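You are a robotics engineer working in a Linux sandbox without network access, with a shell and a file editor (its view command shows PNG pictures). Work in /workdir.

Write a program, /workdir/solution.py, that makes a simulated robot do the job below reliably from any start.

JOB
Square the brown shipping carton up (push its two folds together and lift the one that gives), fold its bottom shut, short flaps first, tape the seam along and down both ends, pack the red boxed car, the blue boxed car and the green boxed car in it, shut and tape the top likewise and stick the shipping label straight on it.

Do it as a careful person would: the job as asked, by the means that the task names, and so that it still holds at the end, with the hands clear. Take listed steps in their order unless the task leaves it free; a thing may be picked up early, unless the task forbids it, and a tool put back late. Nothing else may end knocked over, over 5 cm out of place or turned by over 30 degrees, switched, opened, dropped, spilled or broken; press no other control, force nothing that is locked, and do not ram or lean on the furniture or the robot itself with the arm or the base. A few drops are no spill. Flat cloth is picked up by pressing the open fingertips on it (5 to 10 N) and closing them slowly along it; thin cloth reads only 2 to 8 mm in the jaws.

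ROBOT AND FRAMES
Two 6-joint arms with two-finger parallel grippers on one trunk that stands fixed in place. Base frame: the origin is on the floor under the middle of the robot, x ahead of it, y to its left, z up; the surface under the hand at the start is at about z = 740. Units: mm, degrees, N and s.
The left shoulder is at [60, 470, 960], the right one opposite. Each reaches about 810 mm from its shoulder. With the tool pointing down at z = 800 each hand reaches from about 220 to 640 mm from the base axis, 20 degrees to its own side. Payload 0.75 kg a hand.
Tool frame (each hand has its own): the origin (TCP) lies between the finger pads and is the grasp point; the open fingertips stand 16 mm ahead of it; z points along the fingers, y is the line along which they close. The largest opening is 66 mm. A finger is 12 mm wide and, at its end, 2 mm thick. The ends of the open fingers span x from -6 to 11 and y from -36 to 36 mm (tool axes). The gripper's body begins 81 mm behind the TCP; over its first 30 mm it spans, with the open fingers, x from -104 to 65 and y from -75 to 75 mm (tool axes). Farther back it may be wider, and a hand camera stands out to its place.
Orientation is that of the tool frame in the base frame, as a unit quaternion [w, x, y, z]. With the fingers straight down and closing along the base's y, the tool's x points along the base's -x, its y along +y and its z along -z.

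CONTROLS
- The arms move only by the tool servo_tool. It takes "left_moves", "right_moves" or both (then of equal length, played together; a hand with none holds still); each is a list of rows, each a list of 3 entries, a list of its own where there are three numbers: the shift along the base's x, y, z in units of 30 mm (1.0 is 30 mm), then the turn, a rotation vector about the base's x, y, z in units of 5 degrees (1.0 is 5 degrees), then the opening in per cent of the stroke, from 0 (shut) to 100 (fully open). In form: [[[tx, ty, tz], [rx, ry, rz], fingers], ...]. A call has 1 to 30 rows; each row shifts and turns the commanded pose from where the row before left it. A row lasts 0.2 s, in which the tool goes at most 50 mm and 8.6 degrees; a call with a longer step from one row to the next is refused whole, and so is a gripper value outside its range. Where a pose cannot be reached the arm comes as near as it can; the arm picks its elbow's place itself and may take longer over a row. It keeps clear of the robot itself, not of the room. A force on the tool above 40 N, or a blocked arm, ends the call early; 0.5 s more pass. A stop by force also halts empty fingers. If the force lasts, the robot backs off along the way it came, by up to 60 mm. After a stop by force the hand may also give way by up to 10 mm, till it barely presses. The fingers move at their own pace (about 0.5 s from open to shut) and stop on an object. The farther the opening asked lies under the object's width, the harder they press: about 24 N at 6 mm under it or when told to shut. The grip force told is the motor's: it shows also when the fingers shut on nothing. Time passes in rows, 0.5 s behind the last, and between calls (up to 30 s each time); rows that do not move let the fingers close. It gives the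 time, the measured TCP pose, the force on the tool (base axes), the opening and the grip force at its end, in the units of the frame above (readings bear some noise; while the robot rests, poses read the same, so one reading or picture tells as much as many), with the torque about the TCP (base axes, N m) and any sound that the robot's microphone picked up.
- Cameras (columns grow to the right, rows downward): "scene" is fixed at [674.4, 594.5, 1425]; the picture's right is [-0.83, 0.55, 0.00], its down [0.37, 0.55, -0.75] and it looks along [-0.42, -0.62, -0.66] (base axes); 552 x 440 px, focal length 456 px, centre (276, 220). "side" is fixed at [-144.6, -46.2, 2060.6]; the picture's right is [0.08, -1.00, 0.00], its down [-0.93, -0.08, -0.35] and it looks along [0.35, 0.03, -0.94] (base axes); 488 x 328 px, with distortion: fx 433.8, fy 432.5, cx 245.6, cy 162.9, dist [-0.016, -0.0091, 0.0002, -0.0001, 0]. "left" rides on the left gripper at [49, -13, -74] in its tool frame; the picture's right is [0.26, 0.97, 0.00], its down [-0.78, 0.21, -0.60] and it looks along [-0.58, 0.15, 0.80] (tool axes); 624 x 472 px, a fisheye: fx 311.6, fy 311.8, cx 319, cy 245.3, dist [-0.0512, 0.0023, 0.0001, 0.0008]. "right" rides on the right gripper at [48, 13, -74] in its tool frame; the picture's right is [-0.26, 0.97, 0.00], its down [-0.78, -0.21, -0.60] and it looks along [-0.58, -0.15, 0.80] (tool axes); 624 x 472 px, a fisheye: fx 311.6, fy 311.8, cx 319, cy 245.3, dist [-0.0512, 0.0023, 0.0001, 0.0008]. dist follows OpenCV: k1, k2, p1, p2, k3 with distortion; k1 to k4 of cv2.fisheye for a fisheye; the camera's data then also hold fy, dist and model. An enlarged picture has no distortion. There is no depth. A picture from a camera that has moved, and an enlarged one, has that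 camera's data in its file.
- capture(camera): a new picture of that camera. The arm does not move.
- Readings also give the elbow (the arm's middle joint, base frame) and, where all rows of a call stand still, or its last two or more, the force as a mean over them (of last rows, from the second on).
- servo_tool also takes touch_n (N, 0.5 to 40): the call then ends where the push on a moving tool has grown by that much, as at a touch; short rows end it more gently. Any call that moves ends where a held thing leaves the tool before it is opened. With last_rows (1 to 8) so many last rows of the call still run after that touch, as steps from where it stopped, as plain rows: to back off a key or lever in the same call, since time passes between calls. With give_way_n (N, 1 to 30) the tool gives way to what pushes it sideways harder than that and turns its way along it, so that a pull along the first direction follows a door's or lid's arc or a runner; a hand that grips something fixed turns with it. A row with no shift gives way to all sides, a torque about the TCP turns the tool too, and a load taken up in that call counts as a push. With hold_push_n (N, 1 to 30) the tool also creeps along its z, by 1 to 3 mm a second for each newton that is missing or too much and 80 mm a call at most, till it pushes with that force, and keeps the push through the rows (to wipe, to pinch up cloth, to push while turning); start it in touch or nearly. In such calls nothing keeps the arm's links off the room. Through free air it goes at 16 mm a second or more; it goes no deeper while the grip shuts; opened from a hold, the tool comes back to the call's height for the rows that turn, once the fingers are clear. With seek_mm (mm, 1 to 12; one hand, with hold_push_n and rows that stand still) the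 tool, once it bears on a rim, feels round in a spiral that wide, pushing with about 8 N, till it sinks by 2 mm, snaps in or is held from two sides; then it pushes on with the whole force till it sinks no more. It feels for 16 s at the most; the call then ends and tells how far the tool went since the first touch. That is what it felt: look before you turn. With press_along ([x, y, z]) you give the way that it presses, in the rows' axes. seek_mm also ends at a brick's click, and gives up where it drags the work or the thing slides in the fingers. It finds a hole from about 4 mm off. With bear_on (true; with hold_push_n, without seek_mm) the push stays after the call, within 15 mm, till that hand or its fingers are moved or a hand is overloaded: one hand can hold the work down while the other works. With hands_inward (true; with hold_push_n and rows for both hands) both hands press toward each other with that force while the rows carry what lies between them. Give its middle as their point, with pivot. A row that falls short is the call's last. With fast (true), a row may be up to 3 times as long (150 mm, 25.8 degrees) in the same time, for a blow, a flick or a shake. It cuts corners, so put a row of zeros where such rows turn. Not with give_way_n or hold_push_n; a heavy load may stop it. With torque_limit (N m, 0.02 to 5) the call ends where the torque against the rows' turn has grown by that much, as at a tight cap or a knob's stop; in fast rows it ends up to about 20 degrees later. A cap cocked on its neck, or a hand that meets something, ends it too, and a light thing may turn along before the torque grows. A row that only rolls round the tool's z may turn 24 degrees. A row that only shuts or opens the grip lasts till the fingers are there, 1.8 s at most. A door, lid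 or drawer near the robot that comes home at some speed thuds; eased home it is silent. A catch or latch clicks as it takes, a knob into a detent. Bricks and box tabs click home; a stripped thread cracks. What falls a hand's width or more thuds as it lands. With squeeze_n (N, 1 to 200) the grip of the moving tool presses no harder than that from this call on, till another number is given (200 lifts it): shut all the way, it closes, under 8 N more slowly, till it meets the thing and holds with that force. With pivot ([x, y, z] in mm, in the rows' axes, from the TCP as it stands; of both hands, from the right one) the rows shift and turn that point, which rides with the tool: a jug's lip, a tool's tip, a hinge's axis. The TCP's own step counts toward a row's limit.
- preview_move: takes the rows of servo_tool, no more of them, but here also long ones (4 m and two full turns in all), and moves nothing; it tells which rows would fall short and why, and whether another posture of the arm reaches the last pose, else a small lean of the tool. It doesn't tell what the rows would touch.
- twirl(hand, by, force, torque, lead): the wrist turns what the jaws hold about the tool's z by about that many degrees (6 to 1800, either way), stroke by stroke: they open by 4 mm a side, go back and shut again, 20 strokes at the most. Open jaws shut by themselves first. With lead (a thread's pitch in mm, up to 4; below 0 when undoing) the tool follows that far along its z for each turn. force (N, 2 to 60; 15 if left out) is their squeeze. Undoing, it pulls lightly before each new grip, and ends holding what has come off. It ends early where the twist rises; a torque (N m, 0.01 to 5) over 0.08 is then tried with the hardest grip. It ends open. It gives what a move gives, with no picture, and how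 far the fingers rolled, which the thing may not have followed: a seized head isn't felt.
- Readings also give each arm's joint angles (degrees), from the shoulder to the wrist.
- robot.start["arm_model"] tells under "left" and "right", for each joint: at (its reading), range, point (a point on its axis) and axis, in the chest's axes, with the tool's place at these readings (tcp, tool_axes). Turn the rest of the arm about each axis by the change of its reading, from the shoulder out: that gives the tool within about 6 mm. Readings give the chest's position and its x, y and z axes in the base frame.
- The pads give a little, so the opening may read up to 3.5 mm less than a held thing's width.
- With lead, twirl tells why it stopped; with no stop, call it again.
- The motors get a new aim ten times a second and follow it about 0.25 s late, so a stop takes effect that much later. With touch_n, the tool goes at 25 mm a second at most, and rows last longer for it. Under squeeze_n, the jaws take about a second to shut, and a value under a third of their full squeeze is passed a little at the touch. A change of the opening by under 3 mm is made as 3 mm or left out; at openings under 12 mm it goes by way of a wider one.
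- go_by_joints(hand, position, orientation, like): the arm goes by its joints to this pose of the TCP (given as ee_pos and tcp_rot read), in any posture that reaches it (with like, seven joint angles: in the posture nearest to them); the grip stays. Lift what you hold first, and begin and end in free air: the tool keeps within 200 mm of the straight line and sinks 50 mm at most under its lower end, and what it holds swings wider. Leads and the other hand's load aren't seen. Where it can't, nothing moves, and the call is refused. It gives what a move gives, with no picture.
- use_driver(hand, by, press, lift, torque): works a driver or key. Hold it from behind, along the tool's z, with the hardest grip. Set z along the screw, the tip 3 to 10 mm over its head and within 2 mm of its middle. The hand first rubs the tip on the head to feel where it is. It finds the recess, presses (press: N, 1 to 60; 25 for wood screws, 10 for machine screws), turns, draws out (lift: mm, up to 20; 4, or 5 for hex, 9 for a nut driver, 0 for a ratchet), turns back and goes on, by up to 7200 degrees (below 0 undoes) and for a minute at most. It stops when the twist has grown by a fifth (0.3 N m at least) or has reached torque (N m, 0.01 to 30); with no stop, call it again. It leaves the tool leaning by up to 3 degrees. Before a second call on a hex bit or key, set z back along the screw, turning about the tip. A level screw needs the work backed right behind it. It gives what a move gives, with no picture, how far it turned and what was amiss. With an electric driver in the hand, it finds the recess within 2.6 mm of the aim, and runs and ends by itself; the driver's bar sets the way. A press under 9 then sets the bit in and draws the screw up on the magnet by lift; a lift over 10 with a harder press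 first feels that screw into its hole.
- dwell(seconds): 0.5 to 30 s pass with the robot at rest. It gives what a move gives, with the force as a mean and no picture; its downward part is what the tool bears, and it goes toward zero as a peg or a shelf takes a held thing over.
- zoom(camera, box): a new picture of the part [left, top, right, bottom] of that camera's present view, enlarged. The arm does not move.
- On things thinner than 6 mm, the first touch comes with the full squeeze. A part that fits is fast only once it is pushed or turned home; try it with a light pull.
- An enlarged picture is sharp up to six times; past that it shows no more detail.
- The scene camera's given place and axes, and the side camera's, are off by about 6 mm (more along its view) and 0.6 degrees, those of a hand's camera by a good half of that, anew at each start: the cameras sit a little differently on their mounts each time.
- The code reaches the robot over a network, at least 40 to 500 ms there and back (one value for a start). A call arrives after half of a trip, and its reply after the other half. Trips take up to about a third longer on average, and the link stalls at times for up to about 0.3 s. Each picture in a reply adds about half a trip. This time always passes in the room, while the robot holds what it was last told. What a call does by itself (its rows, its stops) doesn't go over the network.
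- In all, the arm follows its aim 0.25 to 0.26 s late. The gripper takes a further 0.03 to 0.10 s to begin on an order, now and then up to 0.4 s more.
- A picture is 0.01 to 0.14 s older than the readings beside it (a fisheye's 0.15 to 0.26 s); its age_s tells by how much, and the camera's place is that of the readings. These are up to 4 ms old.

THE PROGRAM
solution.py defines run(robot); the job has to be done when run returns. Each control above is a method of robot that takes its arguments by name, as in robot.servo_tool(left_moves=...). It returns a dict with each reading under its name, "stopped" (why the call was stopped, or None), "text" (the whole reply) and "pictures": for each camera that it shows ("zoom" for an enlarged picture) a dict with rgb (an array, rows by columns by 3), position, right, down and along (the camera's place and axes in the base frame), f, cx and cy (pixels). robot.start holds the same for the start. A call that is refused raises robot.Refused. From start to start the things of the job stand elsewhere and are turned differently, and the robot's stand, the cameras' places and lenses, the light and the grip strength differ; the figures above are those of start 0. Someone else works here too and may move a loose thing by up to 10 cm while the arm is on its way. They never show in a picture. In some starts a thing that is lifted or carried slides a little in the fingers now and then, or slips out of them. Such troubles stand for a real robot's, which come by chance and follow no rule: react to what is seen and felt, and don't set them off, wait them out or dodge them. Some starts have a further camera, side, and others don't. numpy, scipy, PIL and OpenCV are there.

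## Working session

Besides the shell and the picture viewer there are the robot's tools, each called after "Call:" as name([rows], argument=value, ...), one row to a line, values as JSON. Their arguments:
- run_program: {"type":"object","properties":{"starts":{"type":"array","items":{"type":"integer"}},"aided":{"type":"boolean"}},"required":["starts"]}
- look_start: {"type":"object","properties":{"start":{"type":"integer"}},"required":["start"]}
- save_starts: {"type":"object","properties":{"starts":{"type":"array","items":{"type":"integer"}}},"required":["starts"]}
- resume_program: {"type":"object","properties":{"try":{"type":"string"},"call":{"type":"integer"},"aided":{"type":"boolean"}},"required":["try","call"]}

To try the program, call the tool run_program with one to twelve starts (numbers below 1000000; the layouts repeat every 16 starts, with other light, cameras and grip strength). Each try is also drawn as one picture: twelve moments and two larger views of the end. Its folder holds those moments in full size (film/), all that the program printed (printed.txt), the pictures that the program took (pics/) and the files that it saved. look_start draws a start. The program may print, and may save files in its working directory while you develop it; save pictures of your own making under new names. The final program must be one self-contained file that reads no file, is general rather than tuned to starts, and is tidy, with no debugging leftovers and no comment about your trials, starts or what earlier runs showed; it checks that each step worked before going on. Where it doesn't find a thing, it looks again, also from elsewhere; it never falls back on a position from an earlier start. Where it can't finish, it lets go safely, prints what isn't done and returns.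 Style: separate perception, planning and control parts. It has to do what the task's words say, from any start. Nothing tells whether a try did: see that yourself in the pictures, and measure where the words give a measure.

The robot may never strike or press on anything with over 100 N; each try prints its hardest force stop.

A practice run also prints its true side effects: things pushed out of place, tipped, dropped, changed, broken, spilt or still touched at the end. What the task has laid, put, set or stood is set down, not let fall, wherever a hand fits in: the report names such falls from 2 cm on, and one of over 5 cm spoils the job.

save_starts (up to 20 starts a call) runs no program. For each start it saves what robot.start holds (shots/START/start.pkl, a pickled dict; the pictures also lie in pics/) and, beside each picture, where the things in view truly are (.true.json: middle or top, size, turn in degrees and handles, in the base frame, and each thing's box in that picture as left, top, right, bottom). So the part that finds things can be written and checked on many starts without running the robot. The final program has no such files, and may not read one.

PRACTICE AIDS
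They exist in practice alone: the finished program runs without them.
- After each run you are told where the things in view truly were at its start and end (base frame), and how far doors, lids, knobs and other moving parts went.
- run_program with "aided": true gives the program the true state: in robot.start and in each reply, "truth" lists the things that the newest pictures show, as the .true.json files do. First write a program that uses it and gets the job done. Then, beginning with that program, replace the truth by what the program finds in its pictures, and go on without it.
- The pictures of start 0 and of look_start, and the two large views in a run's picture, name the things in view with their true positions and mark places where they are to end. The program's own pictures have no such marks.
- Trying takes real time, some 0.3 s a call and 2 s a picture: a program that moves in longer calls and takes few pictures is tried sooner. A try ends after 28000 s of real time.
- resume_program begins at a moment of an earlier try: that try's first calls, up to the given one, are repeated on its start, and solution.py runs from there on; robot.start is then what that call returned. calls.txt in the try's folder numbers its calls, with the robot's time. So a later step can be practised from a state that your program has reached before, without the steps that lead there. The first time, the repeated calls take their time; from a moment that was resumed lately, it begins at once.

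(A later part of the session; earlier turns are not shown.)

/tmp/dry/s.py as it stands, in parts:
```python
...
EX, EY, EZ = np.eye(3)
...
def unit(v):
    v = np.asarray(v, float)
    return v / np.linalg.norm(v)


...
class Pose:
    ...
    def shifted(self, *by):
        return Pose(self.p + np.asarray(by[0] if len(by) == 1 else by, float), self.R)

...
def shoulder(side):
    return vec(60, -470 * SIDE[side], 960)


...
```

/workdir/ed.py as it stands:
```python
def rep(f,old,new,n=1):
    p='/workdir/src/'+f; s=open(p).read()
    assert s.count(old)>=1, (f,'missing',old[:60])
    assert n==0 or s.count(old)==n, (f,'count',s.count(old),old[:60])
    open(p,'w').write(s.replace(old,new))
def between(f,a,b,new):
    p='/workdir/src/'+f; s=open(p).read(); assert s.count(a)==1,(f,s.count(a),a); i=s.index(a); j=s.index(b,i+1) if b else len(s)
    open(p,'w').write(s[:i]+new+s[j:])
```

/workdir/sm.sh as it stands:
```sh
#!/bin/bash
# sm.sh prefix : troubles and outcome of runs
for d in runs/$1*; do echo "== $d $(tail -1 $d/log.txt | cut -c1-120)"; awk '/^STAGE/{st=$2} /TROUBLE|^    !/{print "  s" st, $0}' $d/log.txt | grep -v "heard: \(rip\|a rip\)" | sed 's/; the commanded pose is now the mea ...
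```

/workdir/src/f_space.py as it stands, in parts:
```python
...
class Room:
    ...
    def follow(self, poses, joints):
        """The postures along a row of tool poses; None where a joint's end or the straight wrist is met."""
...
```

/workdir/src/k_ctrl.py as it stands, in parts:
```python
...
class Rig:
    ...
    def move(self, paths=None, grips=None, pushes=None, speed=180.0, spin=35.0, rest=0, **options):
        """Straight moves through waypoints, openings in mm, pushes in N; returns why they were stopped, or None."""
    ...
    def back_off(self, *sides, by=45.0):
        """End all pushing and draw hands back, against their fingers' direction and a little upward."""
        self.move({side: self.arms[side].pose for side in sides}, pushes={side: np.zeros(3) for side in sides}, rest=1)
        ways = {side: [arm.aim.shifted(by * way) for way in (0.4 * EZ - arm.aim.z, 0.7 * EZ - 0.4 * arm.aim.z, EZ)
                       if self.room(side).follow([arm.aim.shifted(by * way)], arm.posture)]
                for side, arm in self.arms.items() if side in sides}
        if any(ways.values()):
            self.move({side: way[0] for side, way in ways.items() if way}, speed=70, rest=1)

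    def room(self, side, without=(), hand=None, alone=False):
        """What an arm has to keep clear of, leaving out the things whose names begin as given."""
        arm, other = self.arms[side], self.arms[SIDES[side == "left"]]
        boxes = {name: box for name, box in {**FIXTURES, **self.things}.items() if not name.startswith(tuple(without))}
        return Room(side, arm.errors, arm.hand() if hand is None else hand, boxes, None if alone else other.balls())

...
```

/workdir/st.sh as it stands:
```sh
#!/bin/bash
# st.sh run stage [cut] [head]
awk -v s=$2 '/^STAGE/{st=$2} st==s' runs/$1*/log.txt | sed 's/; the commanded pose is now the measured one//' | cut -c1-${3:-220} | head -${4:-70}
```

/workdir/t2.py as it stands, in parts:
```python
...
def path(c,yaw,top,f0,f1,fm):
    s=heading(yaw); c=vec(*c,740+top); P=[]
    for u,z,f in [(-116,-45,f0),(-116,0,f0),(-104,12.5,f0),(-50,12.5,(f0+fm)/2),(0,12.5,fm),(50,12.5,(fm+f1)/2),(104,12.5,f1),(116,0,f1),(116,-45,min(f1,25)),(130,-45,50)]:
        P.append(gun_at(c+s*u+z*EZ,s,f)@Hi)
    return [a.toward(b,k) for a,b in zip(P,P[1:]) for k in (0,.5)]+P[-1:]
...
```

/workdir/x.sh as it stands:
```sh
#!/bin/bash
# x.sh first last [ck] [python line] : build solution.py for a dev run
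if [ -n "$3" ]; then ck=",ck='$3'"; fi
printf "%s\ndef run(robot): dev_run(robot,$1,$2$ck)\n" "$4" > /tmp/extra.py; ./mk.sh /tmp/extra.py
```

Call:
run_program(starts=[102,103,105,107,113,114,115,116], aided=true)

```text
start 102: the program ran to its end; ended at 1643 s after 764 calls; force stops 0; side effects: none; picture: runs/137_start102/film.png
truly, at the start (base frame, mm): brown shipping carton middle [340.0, 126.0, 742.0], turned -71.0 degrees; red boxed car middle [327.0, 379.0, 761.0], turned 77.0 degrees; brown shipping carton inside top [296.0, 111.0, 816.0], turned -71.0 degrees; blue boxed car middle [433.0, 349.0, 761.0], turned -83.0 degrees; green boxed car middle [528.0, 276.0, 761.0], turned 80.0 degrees; shipping label middle [568.0, -198.0, 815.0], turned -95.0 degrees; brown shipping carton back bottom flap middle [302.0, -40.0, 751.0], turned to 0.0 degrees (shut 90.0, open 0.0); brown shipping carton front bottom flap middle [255.0, 97.0, 742.0], turned to 0.0 degrees (shut 90.0, open 0.0); brown shipping carton left bottom flap middle [250.0, 124.0, 749.0], turned to 0.0 degrees (shut 90.0, open 0.0); brown shipping carton back wall middle [387.0, -11.0, 751.0], turned to 178.0 degrees (shut 90.0, open 0.0); brown shipping carton left wall middle [331.0, 152.0, 749.0], turned to 2.0 degrees (shut 90.0, open 0.0); brown shipping carton back top flap middle [472.0, 18.0, 751.0], turned to 0.0 degrees (shut 90.0, open 0.0); brown shipping carton front top flap middle [425.0, 156.0, 742.0], turned to 0.0 degrees (shut 90.0, open 0.0); brown shipping carton left top flap middle [413.0, 180.0, 749.0], turned to 0.0 degrees (shut 90.0, open 0.0); red tape gun middle [385.0, -263.0, 769.0], turned -76.0 degrees; carton leaflet middle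 [714.0, 133.0, 873.0], turned -80.0 degrees
truly, at the end (base frame, mm): brown shipping carton middle [257.0, 17.0, 795.0], turned 125.0 degrees; red boxed car middle [354.0, 4.0, 769.0], turned 27.0 degrees; brown shipping carton inside top [318.0, 59.0, 748.0], turned 125.0 degrees; blue boxed car middle [279.0, 114.0, 769.0], turned -141.0 degrees; green boxed car middle [317.0, 59.0, 765.0], turned 34.0 degrees; shipping label middle [289.0, 45.0, 850.0], turned 35.0 degrees; guide pillar middle [355.0, -545.0, 775.0], turned -90.0 degrees; guide pillar middle [355.0, -605.0, 775.0], turned -90.0 degrees; red tape gun middle [383.0, -259.0, 769.0], turned -58.0 degrees; cavity insert middle [435.0, -550.0, 753.0], turned 86.0 degrees; cavity insert middle [435.0, -625.0, 753.0], turned -90.0 degrees; brown shipping carton right top flap middle [281.0, 113.0, 844.0], turned to 89.9 degrees (shut 90.0, open 0.0); cavity insert middle [510.0, -550.0, 753.0], turned -87.0 degrees; brown shipping carton right wall middle [261.0, 143.0, 795.0], turned to 90.0 degrees (shut 90.0, open 0.0); brown shipping carton back top flap middle [349.0, 80.0, 848.0], turned to 90.1 degrees (shut 90.0, open 0.0); clamp bar middle [330.0, -705.0, 746.0], turned -3.0 degrees
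truly, parts that move: brown shipping carton back bottom flap turns from 90 (shut) to 0 (open) degrees: 0 at the start, -2 to 90.3 on the way, 90 at the end; brown shipping carton front bottom flap turns from 90 (shut) to 0 (open) degrees: 0 at the start, 0 to 90.3 on the way, 90 at the end; brown shipping carton left bottom flap turns from 90 (shut) to 0 (open) degrees: 0 at the start, -10.9 to 134.7 on the way, 89.7 at the end; brown shipping carton back wall turns from 90 (shut) to 0 (open) degrees: 178 at the start, 45 to 178 on the way, 90 at the end; brown shipping carton left wall turns from 90 (shut) to 0 (open) degrees: 2 at the start, 2 to 135 on the way, 90 at the end; brown shipping carton back top flap turns from 90 (shut) to 0 (open) degrees: 0 at the start, -46.1 to 90.3 on the way, 90.1 at the end; brown shipping carton front top flap turns from 90 (shut) to 0 (open) degrees: 0 at the start, -47.2 to 90.3 on the way, 90.2 at the end; brown shipping carton left top flap turns from 90 (shut) to 0 (open) degrees: 0 at the start, -0.1 to 133.2 on the way, 89.9 at the end

start 103: the program ran to its end; ended at 1705 s after 767 calls; force stops 0; side effects: none; picture: runs/137_start103/film.png
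truly, at the start (base frame, mm): red boxed car middle [245.0, 134.0, 761.0], turned -101.0 degrees; brown shipping carton inside top [451.0, 59.0, 816.0], turned -98.0 degrees; blue boxed car middle [378.0, 247.0, 761.0], turned -83.0 degrees; green boxed car middle [567.0, 296.0, 761.0], turned 70.0 degrees; shipping label middle [592.0, -358.0, 815.0], turned -96.0 degrees; brown shipping carton left bottom flap middle [416.0, 92.0, 748.0], turned to 0.0 degrees (shut 90.0, open 0.0); brown shipping carton front bottom flap middle [408.0, 65.0, 742.0], turned to 0.0 degrees (shut 90.0, open 0.0); brown shipping carton back bottom flap middle [387.0, -78.0, 751.0], turned to 0.0 degrees (shut 90.0, open 0.0); brown shipping carton right bottom flap middle [387.0, -106.0, 744.0], turned to -0.0 degrees (shut 90.0, open 0.0); brown shipping carton left wall middle [501.0, 80.0, 748.0], turned to 2.0 degrees (shut 90.0, open 0.0); brown shipping carton back wall middle [476.0, -91.0, 751.0], turned to 178.0 degrees (shut 90.0, open 0.0); brown shipping carton right wall middle [472.0, -119.0, 744.0], turned to 2.0 degrees (shut 90.0, open 0.0); brown shipping carton left top flap middle [587.0, 67.0, 748.0], turned to 0.0 degrees (shut 90.0, open 0.0); brown shipping carton front top flap middle [587.0, 39.0, 742.0], turned to 0.0 degrees (shut 90.0, open 0.0); brown shipping carton back top flap middle [566.0, -104.0, 751.0], turned to 0.0 degrees (shut 90.0, open 0.0)
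truly, at the end (base frame, mm): brown shipping carton middle [329.0, -120.0, 795.0], turned 148.0 degrees; red boxed car middle [310.0, -20.0, 769.0], turned 54.0 degrees; brown shipping carton inside top [368.0, -56.0, 748.0], turned 148.0 degrees; blue boxed car middle [428.0, -89.0, 769.0], turned 64.0 degrees; green boxed car middle [370.0, -54.0, 765.0], turned -122.0 degrees; shipping label middle [355.0, -83.0, 850.0], turned 59.0 degrees; brown shipping carton left top flap middle [424.0, -90.0, 844.0], turned to 89.8 degrees (shut 90.0, open 0.0); brown shipping carton front top flap middle [349.0, -88.0, 848.0], turned to 90.2 degrees (shut 90.0, open 0.0); brown shipping carton back top flap middle [388.0, -25.0, 848.0], turned to 90.1 degrees (shut 90.0, open 0.0); brown shipping carton left wall middle [455.0, -110.0, 795.0], turned to 89.9 degrees (shut 90.0, open 0.0); brown shipping carton right top flap middle [313.0, -22.0, 844.0], turned to 89.8 degrees (shut 90.0, open 0.0); brown shipping carton back wall middle [407.0, 7.0, 795.0], turned to 90.1 degrees (shut 90.0, open 0.0); brown shipping carton left bottom flap middle [424.0, -90.0, 745.0], turned to 89.7 degrees (shut 90.0, open 0.0); brown shipping carton front bottom flap middle [349.0, -88.0, 742.0], turned to 90.0 degrees (shut 90.0, open 0.0); brown shipping carton back bottom flap middle [388.0, -25.0, 742.0], turned to 90.0 degrees (shut 90.0, open 0.0); brown shipping carton right wall middle [282.0, -3.0, 795.0], turned to 89.9 degrees (shut 90.0, open 0.0)
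truly, parts that move: brown shipping carton left bottom flap turns from 90 (shut) to 0 (open) degrees: 0 at the start, -11.7 to 134.5 on the way, 89.7 at the end; brown shipping carton front bottom flap turns from 90 (shut) to 0 (open) degrees: 0 at the start, 0 to 90.3 on the way, 90 at the end; brown shipping carton back bottom flap turns from 90 (shut) to 0 (open) degrees: 0 at the start, -1.1 to 90.3 on the way, 90 at the end; brown shipping carton right bottom flap turns from 90 (shut) to 0 (open) degrees: -0 at the start, -12 to 134.6 on the way, 89.7 at the end; brown shipping carton left wall turns from 90 (shut) to 0 (open) degrees: 2 at the start, 2 to 135 on the way, 89.9 at the end; brown shipping carton back wall turns from 90 (shut) to 0 (open) degrees: 178 at the start, 45 to 178 on the way, 90.1 at the end; brown shipping carton right wall turns from 90 (shut) to 0 (open) degrees: 2 at the start, 2 to 135 on the way, 89.9 at the end; brown shipping carton left top flap turns from 90 (shut) to 0 (open) degrees: 0 at the start, 0 to 134.6 on the way, 89.8 at the end

start 105: the program ran to its end; ended at 1640 s after 795 calls; force stops 0; side effects: none; picture: runs/137_start105/film.png
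truly, at the start (base frame, mm): brown shipping carton middle [379.0, 103.0, 742.0], turned -64.0 degrees; red boxed car middle [347.0, 313.0, 761.0], turned -91.0 degrees; brown shipping carton inside top [337.0, 82.0, 816.0], turned -64.0 degrees; blue boxed car middle [464.0, 335.0, 761.0], turned 89.0 degrees; green boxed car middle [599.0, 337.0, 761.0], turned -129.0 degrees; shipping label middle [571.0, -284.0, 815.0], turned -86.0 degrees; brown shipping carton back bottom flap middle [362.0, -67.0, 751.0], turned to 0.0 degrees (shut 90.0, open 0.0); brown shipping carton front bottom flap middle [298.0, 63.0, 742.0], turned to 0.0 degrees (shut 90.0, open 0.0); brown shipping carton left bottom flap middle [289.0, 90.0, 749.0], turned to 0.0 degrees (shut 90.0, open 0.0); brown shipping carton back wall middle [443.0, -27.0, 751.0], turned to 178.0 degrees (shut 90.0, open 0.0); brown shipping carton left wall middle [367.0, 128.0, 749.0], turned to 2.0 degrees (shut 90.0, open 0.0); brown shipping carton left top flap middle [444.0, 166.0, 749.0], turned to 0.0 degrees (shut 90.0, open 0.0); brown shipping carton back top flap middle [524.0, 13.0, 751.0], turned to 0.0 degrees (shut 90.0, open 0.0); brown shipping carton front top flap middle [460.0, 143.0, 742.0], turned to 0.0 degrees (shut 90.0, open 0.0); red tape gun middle [403.0, -301.0, 769.0], turned -81.0 degrees
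truly, at the end (base frame, mm): brown shipping carton middle [319.0, -101.0, 795.0], turned 150.0 degrees; red boxed car middle [412.0, -72.0, 769.0], turned -125.0 degrees; brown shipping carton inside top [357.0, -37.0, 748.0], turned 150.0 degrees; blue boxed car middle [297.0, -2.0, 769.0], turned 62.0 degrees; green boxed car middle [355.0, -37.0, 765.0], turned 59.0 degrees; shipping label middle [341.0, -64.0, 850.0], turned 60.0 degrees; guide pillar middle [355.0, -545.0, 775.0], turned -90.0 degrees; red tape gun middle [394.0, -305.0, 769.0], turned -63.0 degrees; guide pillar middle [355.0, -605.0, 775.0], turned -90.0 degrees; cavity insert middle [435.0, -550.0, 753.0], turned 86.0 degrees; cavity insert middle [435.0, -625.0, 753.0], turned -90.0 degrees; cavity insert middle [510.0, -550.0, 753.0], turned -87.0 degrees; clamp bar middle [330.0, -705.0, 746.0], turned -3.0 degrees; brown shipping carton front top flap middle [338.0, -69.0, 848.0], turned to 90.2 degrees (shut 90.0, open 0.0); cavity insert middle [510.0, -625.0, 753.0], turned 94.0 degrees; brown shipping carton left top flap middle [413.0, -69.0, 844.0], turned to 89.9 degrees (shut 90.0, open 0.0)
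truly, parts that move: brown shipping carton back bottom flap turns from 90 (shut) to 0 (open) degrees: 0 at the start, -2.4 to 90.4 on the way, 90 at the end; brown shipping carton front bottom flap turns from 90 (shut) to 0 (open) degrees: 0 at the start, 0 to 90.3 on the way, 90 at the end; brown shipping carton left bottom flap turns from 90 (shut) to 0 (open) degrees: 0 at the start, -13.2 to 133.9 on the way, 89.7 at the end; brown shipping carton back wall turns from 90 (shut) to 0 (open) degrees: 178 at the start, 45 to 178 on the way, 90.1 at the end; brown shipping carton left wall turns from 90 (shut) to 0 (open) degrees: 2 at the start, 2 to 135 on the way, 89.9 at the end; brown shipping carton left top flap turns from 90 (shut) to 0 (open) degrees: 0 at the start, 0 to 133.1 on the way, 89.9 at the end; brown shipping carton back top flap turns from 90 (shut) to 0 (open) degrees: 0 at the start, -46.1 to 90.3 on the way, 90.1 at the end; brown shipping carton front top flap turns from 90 (shut) to 0 (open) degrees: 0 at the start, -45.1 to 90.3 on the way, 90.2 at the end

start 107: the program ran to its end; ended at 1585 s after 749 calls; force stops 0; side effects: none; picture: runs/137_start107/film.png
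truly, at the start (base frame, mm): brown shipping carton middle [458.0, 53.0, 742.0], turned -96.0 degrees; red boxed car middle [325.0, 276.0, 761.0], turned -80.0 degrees; brown shipping carton inside top [411.0, 57.0, 816.0], turned -96.0 degrees; blue boxed car middle [458.0, 332.0, 761.0], turned 110.0 degrees; green boxed car middle [686.0, 193.0, 761.0], turned -168.0 degrees; shipping label middle [596.0, -418.0, 815.0], turned -126.0 degrees; brown shipping carton back bottom flap middle [354.0, -83.0, 751.0], turned to 0.0 degrees (shut 90.0, open 0.0); brown shipping carton right bottom flap middle [355.0, -110.0, 744.0], turned to -0.0 degrees (shut 90.0, open 0.0); brown shipping carton left bottom flap middle [375.0, 89.0, 748.0], turned to 0.0 degrees (shut 90.0, open 0.0); brown shipping carton back wall middle [444.0, -92.0, 751.0], turned to 178.0 degrees (shut 90.0, open 0.0); brown shipping carton right wall middle [441.0, -119.0, 744.0], turned to 2.0 degrees (shut 90.0, open 0.0); brown shipping carton front bottom flap middle [368.0, 62.0, 742.0], turned to 0.0 degrees (shut 90.0, open 0.0); brown shipping carton left wall middle [461.0, 80.0, 748.0], turned to 2.0 degrees (shut 90.0, open 0.0); brown shipping carton left top flap middle [547.0, 72.0, 748.0], turned to 0.0 degrees (shut 90.0, open 0.0); brown shipping carton back top flap middle [533.0, -100.0, 751.0], turned to 0.0 degrees (shut 90.0, open 0.0); brown shipping carton right top flap middle [527.0, -128.0, 744.0], turned to -0.0 degrees (shut 90.0, open 0.0)
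truly, at the end (base frame, mm): brown shipping carton middle [330.0, -116.0, 795.0], turned 150.0 degrees; red boxed car middle [427.0, -87.0, 769.0], turned -117.0 degrees; brown shipping carton inside top [367.0, -52.0, 748.0], turned 150.0 degrees; blue boxed car middle [306.0, -22.0, 769.0], turned 66.0 degrees; green boxed car middle [366.0, -54.0, 765.0], turned 59.0 degrees; shipping label middle [350.0, -78.0, 850.0], turned 61.0 degrees; red tape gun middle [370.0, -398.0, 769.0], turned -75.0 degrees; guide pillar middle [355.0, -645.0, 775.0], turned -90.0 degrees; guide pillar middle [355.0, -705.0, 775.0], turned -90.0 degrees; cavity insert middle [435.0, -650.0, 753.0], turned 86.0 degrees; brown shipping carton front top flap middle [348.0, -84.0, 848.0], turned to 90.2 degrees (shut 90.0, open 0.0); brown shipping carton left top flap middle [423.0, -85.0, 844.0], turned to 89.9 degrees (shut 90.0, open 0.0); label feeder middle [617.0, -433.0, 777.0], turned -126.0 degrees; cavity insert middle [510.0, -650.0, 753.0], turned -87.0 degrees; cavity insert middle [435.0, -725.0, 753.0], turned -90.0 degrees; brown shipping carton left wall middle [455.0, -103.0, 795.0], turned to 90.0 degrees (shut 90.0, open 0.0)
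truly, parts that move: brown shipping carton back bottom flap turns from 90 (shut) to 0 (open) degrees: 0 at the start, -2.1 to 90.3 on the way, 90 at the end; brown shipping carton right bottom flap turns from 90 (shut) to 0 (open) degrees: -0 at the start, -13.5 to 134.5 on the way, 89.7 at the end; brown shipping carton left bottom flap turns from 90 (shut) to 0 (open) degrees: 0 at the start, -9.4 to 133.8 on the way, 89.7 at the end; brown shipping carton back wall turns from 90 (shut) to 0 (open) degrees: 178 at the start, 45 to 178 on the way, 90 at the end; brown shipping carton right wall turns from 90 (shut) to 0 (open) degrees: 2 at the start, 2 to 135 on the way, 90 at the end; brown shipping carton front bottom flap turns from 90 (shut) to 0 (open) degrees: 0 at the start, 0 to 90.3 on the way, 90 at the end; brown shipping carton left wall turns from 90 (shut) to 0 (open) degrees: 2 at the start, 2 to 135 on the way, 90 at the end; brown shipping carton left top flap turns from 90 (shut) to 0 (open) degrees: 0 at the start, -0.2 to 134.8 on the way, 89.9 at the end

start 113: the program ran to its end; ended at 1569 s after 735 calls; force stops 0; side effects: none; picture: runs/137_start113/film.png
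truly, at the start (base frame, mm): brown shipping carton middle [495.0, 66.0, 742.0], turned -103.0 degrees; red boxed car middle [405.0, 366.0, 761.0], turned -53.0 degrees; brown shipping carton inside top [449.0, 76.0, 816.0], turned -103.0 degrees; blue boxed car middle [659.0, 246.0, 761.0], turned -18.0 degrees; green boxed car middle [543.0, 374.0, 761.0], turned -80.0 degrees; shipping label middle [643.0, -376.0, 815.0], turned -59.0 degrees; brown shipping carton back bottom flap middle [375.0, -56.0, 751.0], turned to 0.0 degrees (shut 90.0, open 0.0); brown shipping carton back wall middle [463.0, -76.0, 751.0], turned to 178.0 degrees (shut 90.0, open 0.0); brown shipping carton front bottom flap middle [407.0, 86.0, 742.0], turned to 0.0 degrees (shut 90.0, open 0.0); brown shipping carton left bottom flap middle [417.0, 112.0, 748.0], turned to 0.0 degrees (shut 90.0, open 0.0); brown shipping carton left wall middle [501.0, 93.0, 748.0], turned to 2.0 degrees (shut 90.0, open 0.0); brown shipping carton back top flap middle [551.0, -95.0, 751.0], turned to 0.0 degrees (shut 90.0, open 0.0); brown shipping carton left top flap middle [585.0, 74.0, 748.0], turned to 0.0 degrees (shut 90.0, open 0.0); brown shipping carton front top flap middle [583.0, 46.0, 742.0], turned to 0.0 degrees (shut 90.0, open 0.0); red tape gun middle [402.0, -348.0, 769.0], turned -70.0 degrees
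truly, at the end (base frame, mm): brown shipping carton middle [337.0, -111.0, 795.0], turned 150.0 degrees; red boxed car middle [433.0, -80.0, 769.0], turned -126.0 degrees; brown shipping carton inside top [373.0, -47.0, 748.0], turned 150.0 degrees; blue boxed car middle [311.0, -15.0, 769.0], turned -116.0 degrees; green boxed car middle [371.0, -49.0, 765.0], turned -121.0 degrees; shipping label middle [356.0, -72.0, 850.0], turned 63.0 degrees; red tape gun middle [403.0, -347.0, 769.0], turned -69.0 degrees; guide pillar middle [405.0, -595.0, 775.0], turned -90.0 degrees; guide pillar middle [405.0, -655.0, 775.0], turned -90.0 degrees; cavity insert middle [485.0, -600.0, 753.0], turned 86.0 degrees; brown shipping carton front top flap middle [355.0, -79.0, 848.0], turned to 90.2 degrees (shut 90.0, open 0.0); brown shipping carton left top flap middle [430.0, -79.0, 844.0], turned to 89.9 degrees (shut 90.0, open 0.0); cavity insert middle [485.0, -675.0, 753.0], turned -90.0 degrees; cavity insert middle [560.0, -600.0, 753.0], turned -87.0 degrees; brown shipping carton left wall middle [462.0, -97.0, 795.0], turned to 90.1 degrees (shut 90.0, open 0.0); clamp bar middle [380.0, -755.0, 746.0], turned -3.0 degrees
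truly, parts that move: brown shipping carton back bottom flap turns from 90 (shut) to 0 (open) degrees: 0 at the start, -1 to 90.3 on the way, 90 at the end; brown shipping carton back wall turns from 90 (shut) to 0 (open) degrees: 178 at the start, 45 to 178 on the way, 89.9 at the end; brown shipping carton front bottom flap turns from 90 (shut) to 0 (open) degrees: 0 at the start, 0 to 90.3 on the way, 90 at the end; brown shipping carton left bottom flap turns from 90 (shut) to 0 (open) degrees: 0 at the start, -10.9 to 134.4 on the way, 89.7 at the end; brown shipping carton left wall turns from 90 (shut) to 0 (open) degrees: 2 at the start, 2 to 135 on the way, 90.1 at the end; brown shipping carton back top flap turns from 90 (shut) to 0 (open) degrees: 0 at the start, -46.8 to 90.4 on the way, 90.2 at the end; brown shipping carton left top flap turns from 90 (shut) to 0 (open) degrees: 0 at the start, -0.4 to 134.2 on the way, 89.9 at the end; brown shipping carton front top flap turns from 90 (shut) to 0 (open) degrees: 0 at the start, -46.1 to 90.3 on the way, 90.2 at the end

start 114: the program ran to its end; ended at 1869 s after 768 calls; force stops 0; side effects: none; picture: runs/137_start114/film.png
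truly, at the start (base frame, mm): brown shipping carton middle [384.0, 182.0, 742.0], turned -58.0 degrees; red boxed car middle [266.0, 432.0, 761.0], turned 66.0 degrees; brown shipping carton inside top [344.0, 157.0, 816.0], turned -58.0 degrees; blue boxed car middle [566.0, 397.0, 761.0], turned 73.0 degrees; green boxed car middle [435.0, 401.0, 761.0], turned 145.0 degrees; shipping label middle [587.0, -175.0, 815.0], turned -87.0 degrees; brown shipping carton back bottom flap middle [383.0, 11.0, 751.0], turned to 0.0 degrees (shut 90.0, open 0.0); brown shipping carton front bottom flap middle [308.0, 135.0, 742.0], turned to 0.0 degrees (shut 90.0, open 0.0); brown shipping carton left bottom flap middle [296.0, 160.0, 748.0], turned to 0.0 degrees (shut 90.0, open 0.0); brown shipping carton back wall middle [460.0, 58.0, 751.0], turned to 178.0 degrees (shut 90.0, open 0.0); brown shipping carton left wall middle [370.0, 205.0, 748.0], turned to 2.0 degrees (shut 90.0, open 0.0); red tape gun middle [339.0, -209.0, 769.0], turned -68.0 degrees; brown shipping carton back top flap middle [537.0, 105.0, 751.0], turned to 0.0 degrees (shut 90.0, open 0.0); brown shipping carton front top flap middle [461.0, 229.0, 742.0], turned to 0.0 degrees (shut 90.0, open 0.0); brown shipping carton left top flap middle [443.0, 250.0, 748.0], turned to 0.0 degrees (shut 90.0, open 0.0); label feeder middle [612.0, -174.0, 777.0], turned -87.0 degrees
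truly, at the end (base frame, mm): brown shipping carton middle [292.0, 14.0, 795.0], turned 124.0 degrees; red boxed car middle [394.0, 2.0, 769.0], turned 28.0 degrees; brown shipping carton inside top [354.0, 56.0, 748.0], turned 124.0 degrees; blue boxed car middle [314.0, 110.0, 769.0], turned -142.0 degrees; green boxed car middle [352.0, 55.0, 765.0], turned 34.0 degrees; shipping label middle [323.0, 42.0, 850.0], turned 34.0 degrees; guide pillar middle [305.0, -495.0, 775.0], turned -90.0 degrees; guide pillar middle [305.0, -555.0, 775.0], turned -90.0 degrees; cavity insert middle [385.0, -500.0, 753.0], turned 86.0 degrees; cavity insert middle [385.0, -575.0, 753.0], turned -90.0 degrees; red tape gun middle [333.0, -221.0, 769.0], turned -68.0 degrees; cavity insert middle [460.0, -500.0, 753.0], turned -87.0 degrees; cavity insert middle [460.0, -575.0, 753.0], turned 94.0 degrees; clamp bar middle [280.0, -655.0, 746.0], turned -3.0 degrees; brown shipping carton right top flap middle [317.0, 110.0, 844.0], turned to 89.8 degrees (shut 90.0, open 0.0); brown shipping carton right wall middle [297.0, 140.0, 795.0], turned to 90.0 degrees (shut 90.0, open 0.0)
truly, parts that move: brown shipping carton back bottom flap turns from 90 (shut) to 0 (open) degrees: 0 at the start, -2.1 to 90.3 on the way, 90 at the end; brown shipping carton front bottom flap turns from 90 (shut) to 0 (open) degrees: 0 at the start, 0 to 90.3 on the way, 90 at the end; brown shipping carton left bottom flap turns from 90 (shut) to 0 (open) degrees: 0 at the start, -11.5 to 134.4 on the way, 89.7 at the end; brown shipping carton back wall turns from 90 (shut) to 0 (open) degrees: 178 at the start, 45 to 178 on the way, 90 at the end; brown shipping carton left wall turns from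 90 (shut) to 0 (open) degrees: 2 at the start, 2 to 135 on the way, 90 at the end; brown shipping carton back top flap turns from 90 (shut) to 0 (open) degrees: 0 at the start, -45.4 to 90.3 on the way, 90.1 at the end; brown shipping carton front top flap turns from 90 (shut) to 0 (open) degrees: 0 at the start, -45.3 to 90.3 on the way, 90.2 at the end; brown shipping carton left top flap turns from 90 (shut) to 0 (open) degrees: 0 at the start, 0 to 133.8 on the way, 89.8 at the end

start 115: the program ran to its end; ended at 1546 s after 773 calls; force stops 0; side effects: none; picture: runs/137_start115/film.png
truly, at the start (base frame, mm): brown shipping carton middle [438.0, 21.0, 742.0], turned -105.0 degrees; red boxed car middle [436.0, 219.0, 761.0], turned -98.0 degrees; brown shipping carton inside top [392.0, 33.0, 816.0], turned -105.0 degrees; blue boxed car middle [334.0, 365.0, 761.0], turned 173.0 degrees; green boxed car middle [546.0, 235.0, 761.0], turned -79.0 degrees; shipping label middle [597.0, -407.0, 815.0], turned -60.0 degrees; brown shipping carton back bottom flap middle [312.0, -95.0, 751.0], turned to 0.0 degrees (shut 90.0, open 0.0); brown shipping carton back wall middle [399.0, -119.0, 751.0], turned to 178.0 degrees (shut 90.0, open 0.0); brown shipping carton front bottom flap middle [351.0, 45.0, 742.0], turned to 0.0 degrees (shut 90.0, open 0.0); brown shipping carton back top flap middle [486.0, -143.0, 751.0], turned to 0.0 degrees (shut 90.0, open 0.0); brown shipping carton left bottom flap middle [362.0, 70.0, 748.0], turned to 0.0 degrees (shut 90.0, open 0.0); brown shipping carton left wall middle [445.0, 48.0, 748.0], turned to 2.0 degrees (shut 90.0, open 0.0); brown shipping carton front top flap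 middle [525.0, -3.0, 742.0], turned to 0.0 degrees (shut 90.0, open 0.0); brown shipping carton left top flap middle [528.0, 25.0, 748.0], turned to 0.0 degrees (shut 90.0, open 0.0); red tape gun middle [397.0, -394.0, 769.0], turned -74.0 degrees; carton leaflet middle [753.0, 92.0, 873.0], turned -78.0 degrees
truly, at the end (base frame, mm): brown shipping carton middle [275.0, -38.0, 795.0], turned 141.0 degrees; red boxed car middle [270.0, 64.0, 769.0], turned 46.0 degrees; brown shipping carton inside top [322.0, 19.0, 748.0], turned 141.0 degrees; blue boxed car middle [377.0, -21.0, 769.0], turned -123.0 degrees; green boxed car middle [321.0, 19.0, 765.0], turned 51.0 degrees; shipping label middle [300.0, -3.0, 850.0], turned 53.0 degrees; red tape gun middle [399.0, -396.0, 769.0], turned -74.0 degrees; guide pillar middle [355.0, -645.0, 775.0], turned -90.0 degrees; guide pillar middle [355.0, -705.0, 775.0], turned -90.0 degrees; cavity insert middle [435.0, -650.0, 753.0], turned 86.0 degrees; brown shipping carton right top flap middle [272.0, 60.0, 844.0], turned to 89.8 degrees (shut 90.0, open 0.0); cavity insert middle [510.0, -650.0, 753.0], turned -87.0 degrees; label feeder middle [621.0, -394.0, 777.0], turned -59.0 degrees; brown shipping carton right wall middle [244.0, 84.0, 795.0], turned to 89.9 degrees (shut 90.0, open 0.0); brown shipping carton back top flap middle [346.0, 48.0, 848.0], turned to 90.1 degrees (shut 90.0, open 0.0); cavity insert middle [435.0, -725.0, 753.0], turned -90.0 degrees
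truly, parts that move: brown shipping carton back bottom flap turns from 90 (shut) to 0 (open) degrees: 0 at the start, -2.3 to 90.3 on the way, 90 at the end; brown shipping carton back wall turns from 90 (shut) to 0 (open) degrees: 178 at the start, 45 to 178 on the way, 90.1 at the end; brown shipping carton front bottom flap turns from 90 (shut) to 0 (open) degrees: 0 at the start, 0 to 90.3 on the way, 90 at the end; brown shipping carton back top flap turns from 90 (shut) to 0 (open) degrees: 0 at the start, -44.1 to 90.3 on the way, 90.1 at the end; brown shipping carton left bottom flap turns from 90 (shut) to 0 (open) degrees: 0 at the start, -10.1 to 133.7 on the way, 89.7 at the end; brown shipping carton left wall turns from 90 (shut) to 0 (open) degrees: 2 at the start, 2 to 135 on the way, 89.9 at the end; brown shipping carton front top flap turns from 90 (shut) to 0 (open) degrees: 0 at the start, -45.1 to 90.3 on the way, 90.2 at the end; brown shipping carton left top flap turns from 90 (shut) to 0 (open) degrees: 0 at the start, 0 to 133.9 on the way, 89.8 at the end

start 116: the program ran to its end; ended at 1622 s after 777 calls; force stops 0; side effects: none; picture: runs/137_start116/film.png
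truly, at the start (base frame, mm): brown shipping carton middle [396.0, 104.0, 742.0], turned -105.0 degrees; red boxed car middle [308.0, 383.0, 761.0], turned -74.0 degrees; brown shipping carton inside top [351.0, 116.0, 816.0], turned -105.0 degrees; blue boxed car middle [395.0, 399.0, 761.0], turned -92.0 degrees; green boxed car middle [531.0, 328.0, 761.0], turned -60.0 degrees; shipping label middle [584.0, -281.0, 815.0], turned -66.0 degrees; brown shipping carton back bottom flap middle [271.0, -12.0, 751.0], turned to 0.0 degrees (shut 90.0, open 0.0); brown shipping carton back wall middle [358.0, -36.0, 751.0], turned to 178.0 degrees (shut 90.0, open 0.0); brown shipping carton right wall middle [351.0, -63.0, 744.0], turned to 2.0 degrees (shut 90.0, open 0.0); brown shipping carton back top flap middle [445.0, -60.0, 751.0], turned to 0.0 degrees (shut 90.0, open 0.0); brown shipping carton front bottom flap middle [309.0, 127.0, 742.0], turned to 0.0 degrees (shut 90.0, open 0.0); brown shipping carton left bottom flap middle [321.0, 153.0, 748.0], turned to 0.0 degrees (shut 90.0, open 0.0); brown shipping carton left wall middle [404.0, 130.0, 748.0], turned to 2.0 degrees (shut 90.0, open 0.0); brown shipping carton front top flap middle [483.0, 80.0, 742.0], turned to 0.0 degrees (shut 90.0, open 0.0); brown shipping carton left top flap middle [487.0, 107.0, 748.0], turned to 0.0 degrees (shut 90.0, open 0.0); red tape gun middle [405.0, -314.0, 769.0], turned -72.0 degrees
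truly, at the end (base frame, mm): brown shipping carton middle [340.0, -114.0, 795.0], turned 151.0 degrees; red boxed car middle [434.0, -82.0, 769.0], turned 58.0 degrees; brown shipping carton inside top [376.0, -49.0, 748.0], turned 151.0 degrees; blue boxed car middle [317.0, -17.0, 769.0], turned -114.0 degrees; green boxed car middle [376.0, -50.0, 765.0], turned -119.0 degrees; shipping label middle [363.0, -76.0, 850.0], turned 62.0 degrees; guide pillar middle [355.0, -545.0, 775.0], turned -90.0 degrees; red tape gun middle [401.0, -308.0, 769.0], turned -62.0 degrees; guide pillar middle [355.0, -605.0, 775.0], turned -90.0 degrees; cavity insert middle [435.0, -550.0, 753.0], turned 86.0 degrees; cavity insert middle [435.0, -625.0, 753.0], turned -90.0 degrees; cavity insert middle [510.0, -550.0, 753.0], turned -87.0 degrees; clamp bar middle [330.0, -705.0, 746.0], turned -3.0 degrees; brown shipping carton front top flap middle [358.0, -82.0, 848.0], turned to 90.2 degrees (shut 90.0, open 0.0); cavity insert middle [510.0, -625.0, 753.0], turned 94.0 degrees; brown shipping carton left top flap middle [433.0, -81.0, 844.0], turned to 89.9 degrees (shut 90.0, open 0.0)
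truly, parts that move: brown shipping carton back bottom flap turns from 90 (shut) to 0 (open) degrees: 0 at the start, -1 to 90.3 on the way, 90 at the end; brown shipping carton back wall turns from 90 (shut) to 0 (open) degrees: 178 at the start, 45 to 178 on the way, 90.1 at the end; brown shipping carton right wall turns from 90 (shut) to 0 (open) degrees: 2 at the start, 2 to 135 on the way, 89.9 at the end; brown shipping carton back top flap turns from 90 (shut) to 0 (open) degrees: 0 at the start, -47.1 to 90.3 on the way, 90.2 at the end; brown shipping carton front bottom flap turns from 90 (shut) to 0 (open) degrees: 0 at the start, 0 to 90.3 on the way, 90 at the end; brown shipping carton left bottom flap turns from 90 (shut) to 0 (open) degrees: 0 at the start, -11.4 to 134.6 on the way, 89.7 at the end; brown shipping carton left wall turns from 90 (shut) to 0 (open) degrees: 2 at the start, 2 to 135 on the way, 89.9 at the end; brown shipping carton front top flap turns from 90 (shut) to 0 (open) degrees: 0 at the start, -45.2 to 90.3 on the way, 90.2 at the end
```

```bash
cd /workdir; ls runs | tail -9; ./sm.sh 137 170 60
```

```text
136_start126
137_start102
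137_start103
137_start105
137_start107
137_start113
137_start114
137_start115
137_start116
== runs/137_start102 END call 764 clock 1642.4 cpu 142
  s5     ! 304 servo_tool  ['heard: snap']
  s12     ! 637 servo_tool  ['heard: snap']
== runs/137_start103 GAVE UP Trouble('the left arm finds no way')
  s5     ! 311 servo_tool  ['heard: snap']
  s12     ! 687 servo_tool  ['heard: snap, rip']
  s12     ! 689 servo_tool  ['heard: snap']
  s13     ! 767 servo_tool  ['left hand out of reach, approached as far as the arm can: row 1 (row 1: the arm is stretched; short by 10.0 mm and 1.0 degrees)']
  s13   TROUBLE 767 the left arm finds no way @ run:3136 stick_label:2904 label_lies:2118 look_from:1948 go:1837
== runs/137_start105 END call 795 clock 1640.0 cpu 138
  s5     ! 328 servo_tool  ['heard: snap']
  s12     ! 682 servo_tool  ['heard: snap']
== runs/137_start107 END call 749 clock 1584.6 cpu 123
  s5     ! 305 servo_tool  ['heard: snap']
  s12     ! 661 servo_tool  ['heard: snap']
== runs/137_start113 END call 735 clock 1568.7 cpu 120
  s5     ! 315 servo_tool  ['heard: snap']
  s12     ! 643 servo_tool  ['heard: snap']
== runs/137_start114 END call 768 clock 1868.3 cpu 160
  s5     ! 326 servo_tool  ['heard: snap']
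  s12     ! 646 servo_tool  ['heard: snap']
== runs/137_start115 END call 773 clock 1546.4 cpu 143
  s5     ! 311 servo_tool  ['heard: snap']
  s12     ! 667 servo_tool  ['heard: snap']
== runs/137_start116 END call 777 clock 1622.4 cpu 160
  s5     ! 316 servo_tool  ['heard: snap']
  s9     ! 471 servo_tool stopped in row 10 (left hand): the held thing left the tool []
  s9   TROUBLE 471 stopped in row 10 (left hand): the held thing left the tool @ pack:2720 pack_car:2821 take_car:2736 lift:2269 perf:3053 perform:1759
  s12     ! 654 servo_tool  ['heard: snap, rip']
  s12     ! 657 servo_tool  ['heard: snap']
```

```bash
cd /workdir && ./st.sh 137_start103 13 260 40; sed -n 30,157p src/f_space.py; sed -n '/^def on_label/,$p' src/h_plan.py
```

```text
STAGE 13 sticking the label on call 705 clock 1576.7 cpu 108
  chose place_shut_carton (374,-52,848)-30 6
  chose best_labelling [18 -1] 20
  fit find dark 0708r (601,-350,815)-95 d [ 0.3  0.5 -0. ] a0.90 err(4,1,0) 1 tilt0
  fit stayed dark 0712r (602,-351,815)-95 d [ 0.8 -0.5  0.2] a0.63 err(4,0,0) 1 tilt0
   do reach_for 2256 #713 (-1,0,-1)
   do reach_for 2258 #714 (-1,0,-1)
   grip right 0 0.1 31.4N
   do take_label 2919 #716 (-1,2,0)
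  fit in_hand paper 0722l (353,-78,922)61 d [-0.3 -2.  -3.8  1.6] a0.85 err(-2,-2,0) 1 tilt32
  fit carton_stayed card 0722l (374,-54,848)-31 d [ 0.6 -2.  -1.4] a0.81 
   do stick_label 2892 #724 (1,1,3) (1,0,0)
   do stick_label 2894 #730 (0,-1,-1) (0,0,-1) (0,0,-2)
   do stick_label 2898 #737 (0,0,-3) (0,0,-3) (0,0,-2)
   grip right 14 12.8 0.0N
   do stick_label 2900 #740 (0,0,-1) (0,0,0)
   do stick_label 2902 #766 (-1,0,0) (2,2,0) (1,3,-4) (2,2,-1) (2,4,0) (0,3,-3) (0,3,-3) (0,3,-2) (0,3,1) (2,5,-3) (1,6,-4) (1,5,-2) (2,5,1) (1,5,-3) (1,5,-4) (1,5,-2) (1,5,1) (3,6,-3) (2,6,-5) (2,5,-2) (0,8,-11) (1,5,-3) (0,6,-2) (1,4,-2) (0,6,-14)
    ! 767 servo_tool  ['left hand out of reach, approached as far as the arm can: row 1 (row 1: the arm is stretched; short by 10.0 mm and 1.0 degrees)']
  TROUBLE 767 the left arm finds no way @ run:3136 stick_label:2904 label_lies:2118 look_from:1948 go:1837
GAVE UP Trouble('the left arm finds no way')
    """Balls (x, y, z, radius) that make up a hand, in its tool's frame."""
    finger = [(0, 1.2, 15.5, 1.5), (7, 1.2, 15.5, 1.5), (-1, 3, 8, 3.3), (7, 3, 8, 3.3), (-4, 6, -3, 6), (7, 6, -3, 6),
              (-7, 10, -17, 9), (7, 10, -17, 9), (-10, 15, -34, 12), (9, 15, -34, 12), (-15, 18, -56, 13),
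              (16, 18, -56, 13)]
    balls = [(x, s * (opening / 2 + y), z, r) for x, y, z, r in finger for s in (-1, 1)]
    balls += [(x, y, -86, 18) for x in (-15, 8) for y in np.linspace(-60, 60, 7)]
    balls += [(-52, 0, -110, 20), (-72, 0, -100, 24), (-84, 0, -108, 24), (-91, 0, -124, 24),
              (28, 10 * SIDE[side], -84, 10), (48.5, 13 * SIDE[side], -74, 14)]
    return np.array(balls + [(0, 0, z, 35) for z in (-120, -147, -174, -198)], float)


def placed(pose, balls):
    return np.column_stack([pose.at(balls[:, :3]), balls[:, 3]])


def arm_balls(side, joints, errors, hand):
    """Balls that make up an arm with its hand, in the base frame."""
    elbow, wrist, tool = arm_chain(side, joints + errors.zeros)
    links = np.concatenate([np.linspace(wrist, elbow, 9)[1:], np.linspace(elbow, shoulder(side), 6)[1:3]])
    return np.concatenate([placed(tool, hand), np.column_stack([links, np.full(len(links), 36.0)])])


class Room:
    """What one arm has to keep clear of: blocks, and the balls of the other arm."""

    def __init__(self, side, errors, hand, boxes, balls=None):
        self.side, self.errors, self.hand, self.boxes, self.balls = side, errors, hand, boxes, balls
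        self.axes = np.array([box.frame.R for box in boxes.values()])
        self.middles = np.array([box.frame.p for box in boxes.values()])[:, None]
        self.halves = np.array([box.half for box in boxes.values()])[:, None]

    def block_gaps(self, balls):
        beyond = np.abs((balls[:, :3] - self.middles) @ self.axes) - self.halves
        outside = np.sqrt((np.maximum(beyond, 0) ** 2).sum(-1)) + np.minimum(beyond.max(-1), 0)
        return (outside - balls[:, 3]).min(1)

    def gaps(self, joints):
        """The least distance to each block and, last, to the other arm."""
        own, other = arm_balls(self.side, joints, self.errors, self.hand), np.inf
        if self.balls is not None:
            other = (cdist(own[:, :3], self.balls[:, :3]) - own[:, 3:] - self.balls[:, 3]).min()
        return np.append(self.block_gaps(own), other)

    def follow(self, poses, joints):
        """The postures along a row of tool poses; None where a joint's end or the straight wrist is met."""
        postures = []
        for pose in poses:
            following = self.errors.joints(pose, joints)
            if (following is None or joint_margin(following) < 3 or following[2] < 22 or abs(following[4]) < WRIST_BENT
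                    or np.abs(following - joints).max() > 45):
                return None
            postures.append(following)
            joints = following
        return postures

    def best_posture(self, poses, present):
        """The posture at the first of these poses from which the arm follows them best, and the room it then has."""
        poses = [a.toward(b, share) for a, b in zip(poses, poses[1:] + poses[-1:])
                 for share in np.arange(0, 1, 1 / np.ceil(max(np.divide(a.gap(b), (40, 15))) + 1e-6))]
        best = (None, -np.inf)
        for first in self.errors.solutions(poses[0]):
            postures = self.follow(poses, first)
            if postures:
                score = min(min(self.gaps(q).min(), 2 * joint_margin(q), q[2] - 20, 2 * abs(q[4]) - 10, 30)
                            for q in postures)
                score -= np.abs(first - present).sum() / 200 + 10 * (first[4] < 0)
                best = max(best, (first, score), key=lambda pair: pair[1])
        return best

    def route(self, start, goal, margin=28.0):
        """Postures that lead from start to goal, as far from all things as margin or the two ends; else None."""
        ends = [(q, self.gaps(q)) for q in (start, goal)]
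        reach = vec(9, 9, 7, 4, 4.5, 2.5)

        def free(q):
            needed = np.min([np.maximum(gaps - 1.5, -8) + 0.2 * max(0, np.linalg.norm((q - end) * reach) - 25)
                             for end, gaps in ends], axis=0)
            return q[2] > 21 and (self.gaps(q) >= np.minimum(margin, needed)).all()

        def joined(a, b):
            count = int(np.linalg.norm((b - a) * reach) / 20) + 2
            shares = np.linspace(0, 1, count)[1:]
            return all(free(a + share * (b - a)) for share in np.append(shares[count // 2::4], shares))

        return [goal] if joined(start, goal) else self.shortened(self.searched(start, goal, joined, reach), joined)

    def exits(self, joints):
        """Postures straight above and behind the tool."""
        tool = self.errors.tool(joints)
        found = [self.errors.joints(tool.shifted(way * mm), joints)
                 for mm in (60, 130) for way in (EZ, -tool.z, unit(EZ - tool.z))]
        return [q for q in found if q is not None and joint_margin(q) > 2 and q[4] * joints[4] > 0]

    def searched(self, start, goal, joined, reach):
        """Grow a tree of postures from either end till they meet."""
        trees = [[[end]] + [[end, q] for q in self.exits(end) if joined(end, q)] for end in (start, goal)]
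        for out, home in product(*trees):
            if joined(out[-1], home[-1]):
                return out + home[::-1]
        chance = np.random.default_rng(1)
        low = np.maximum(np.minimum(start, goal) - vec(35, 45, 45, 60, 50, 50), JOINT_LOW + vec(3, 3, 22, 3, 3, 3))
        high = np.minimum(np.maximum(start, goal) + vec(20, 15, 30, 60, 50, 50), JOINT_HIGH - vec(3, 3, 20, 3, 3, 3))

        def nearest(tree, q):
            return tree[int(np.linalg.norm((np.array([branch[-1] for branch in tree]) - q) * reach, axis=1).argmin())]

        for attempt in range(1500):
            grown, other = trees[attempt % 2], trees[1 - attempt % 2]
            toward = chance.uniform(low, high)
            branch = nearest(grown, toward)
            step = toward - branch[-1]
            q = branch[-1] + step * min(1, chance.uniform(40, 260) / np.linalg.norm(step * reach))
            if joined(branch[-1], q):
                grown.append(branch + [q])
                meeting = nearest(other, q)
                if joined(q, meeting[-1]):
                    return (grown[-1] + meeting[::-1])[::-1 if attempt % 2 else 1]
        return None

    @staticmethod
    def shortened(path, joined):
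        if path is None:
            return None
        at, kept = 0, []
        while at < len(path) - 1:
            at = next((k for k in range(len(path) - 1, at + 1, -1) if joined(path[at], path[k])), at + 1)
            kept.append(path[at])
        return kept
def on_label(rim, along, height):
    return over_both_flaps(rim, 2.2 + height, along, LABEL_ACROSS, 25.0)


def dabbing_steps(rim, along):
    """The left hand presses the label down at one place, and lifts."""
    above, on = on_label(rim, along, 18), on_label(rim, along, 0)
    return (one_hand("left", [above, on], np.zeros(3), 50) + one_hand("left", [on], -8 * EZ)
            + one_hand("left", [above], np.zeros(3)))
```

```bash
cd /workdir && cat > /tmp/e.py <<'E'
import sys; sys.path.insert(0,'/workdir')
from ed import *
rep('f_space.py','return q[2] > 21 and (self','return q[2] > min(21, start[2] - 1) and (self')
rep('k_ctrl.py','''        """End all pushing and draw hands back, against their fingers' direction and a little upward."""
''','''        """End all pushing and draw hands back: against the fingers' direction, upward, or toward the shoulder."""
''')
rep('k_ctrl.py','''        ways = {side: [arm.aim.shifted(by * way) for way in (0.4 * EZ - arm.aim.z, 0.7 * EZ - 0.4 * arm.aim.z, EZ)
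                       if self.room(side).follow([arm.aim.shifted(by * way)], arm.posture)]
                for side, arm in self.arms.items() if side in sides}
        if any(ways.values()):
            self.move({side: way[0] for side, way in ways.items() if way}, speed=70, rest=1)
''','''        goals = {}
        for side in sides:
            aim, posture = self.arms[side].aim, self.arms[side].posture
            ways = (0.4 * EZ - aim.z, 0.7 * EZ - 0.4 * aim.z, EZ, 0.6 * (EZ + unit(shoulder(side) - aim.p)))
            goals[side] = [aim.shifted(by * way) for way in ways
                           if self.room(side).follow([aim.shifted(by * way)], posture)]
        if any(goals.values()):
            self.move({side: poses[0] for side, poses in goals.items() if poses}, speed=70, rest=1)
''')
E
python3 /tmp/e.py; ./x.sh 13 14 137_start103 "wrapf(Rig,'back_off',lambda r,rig,*a,**k: log('backed',rig.left.joints,rig.left.posture),lambda rig,*a,**k: log('backing',rig.left.joints,rig.left.posture))"
```

```text
(no output)
```

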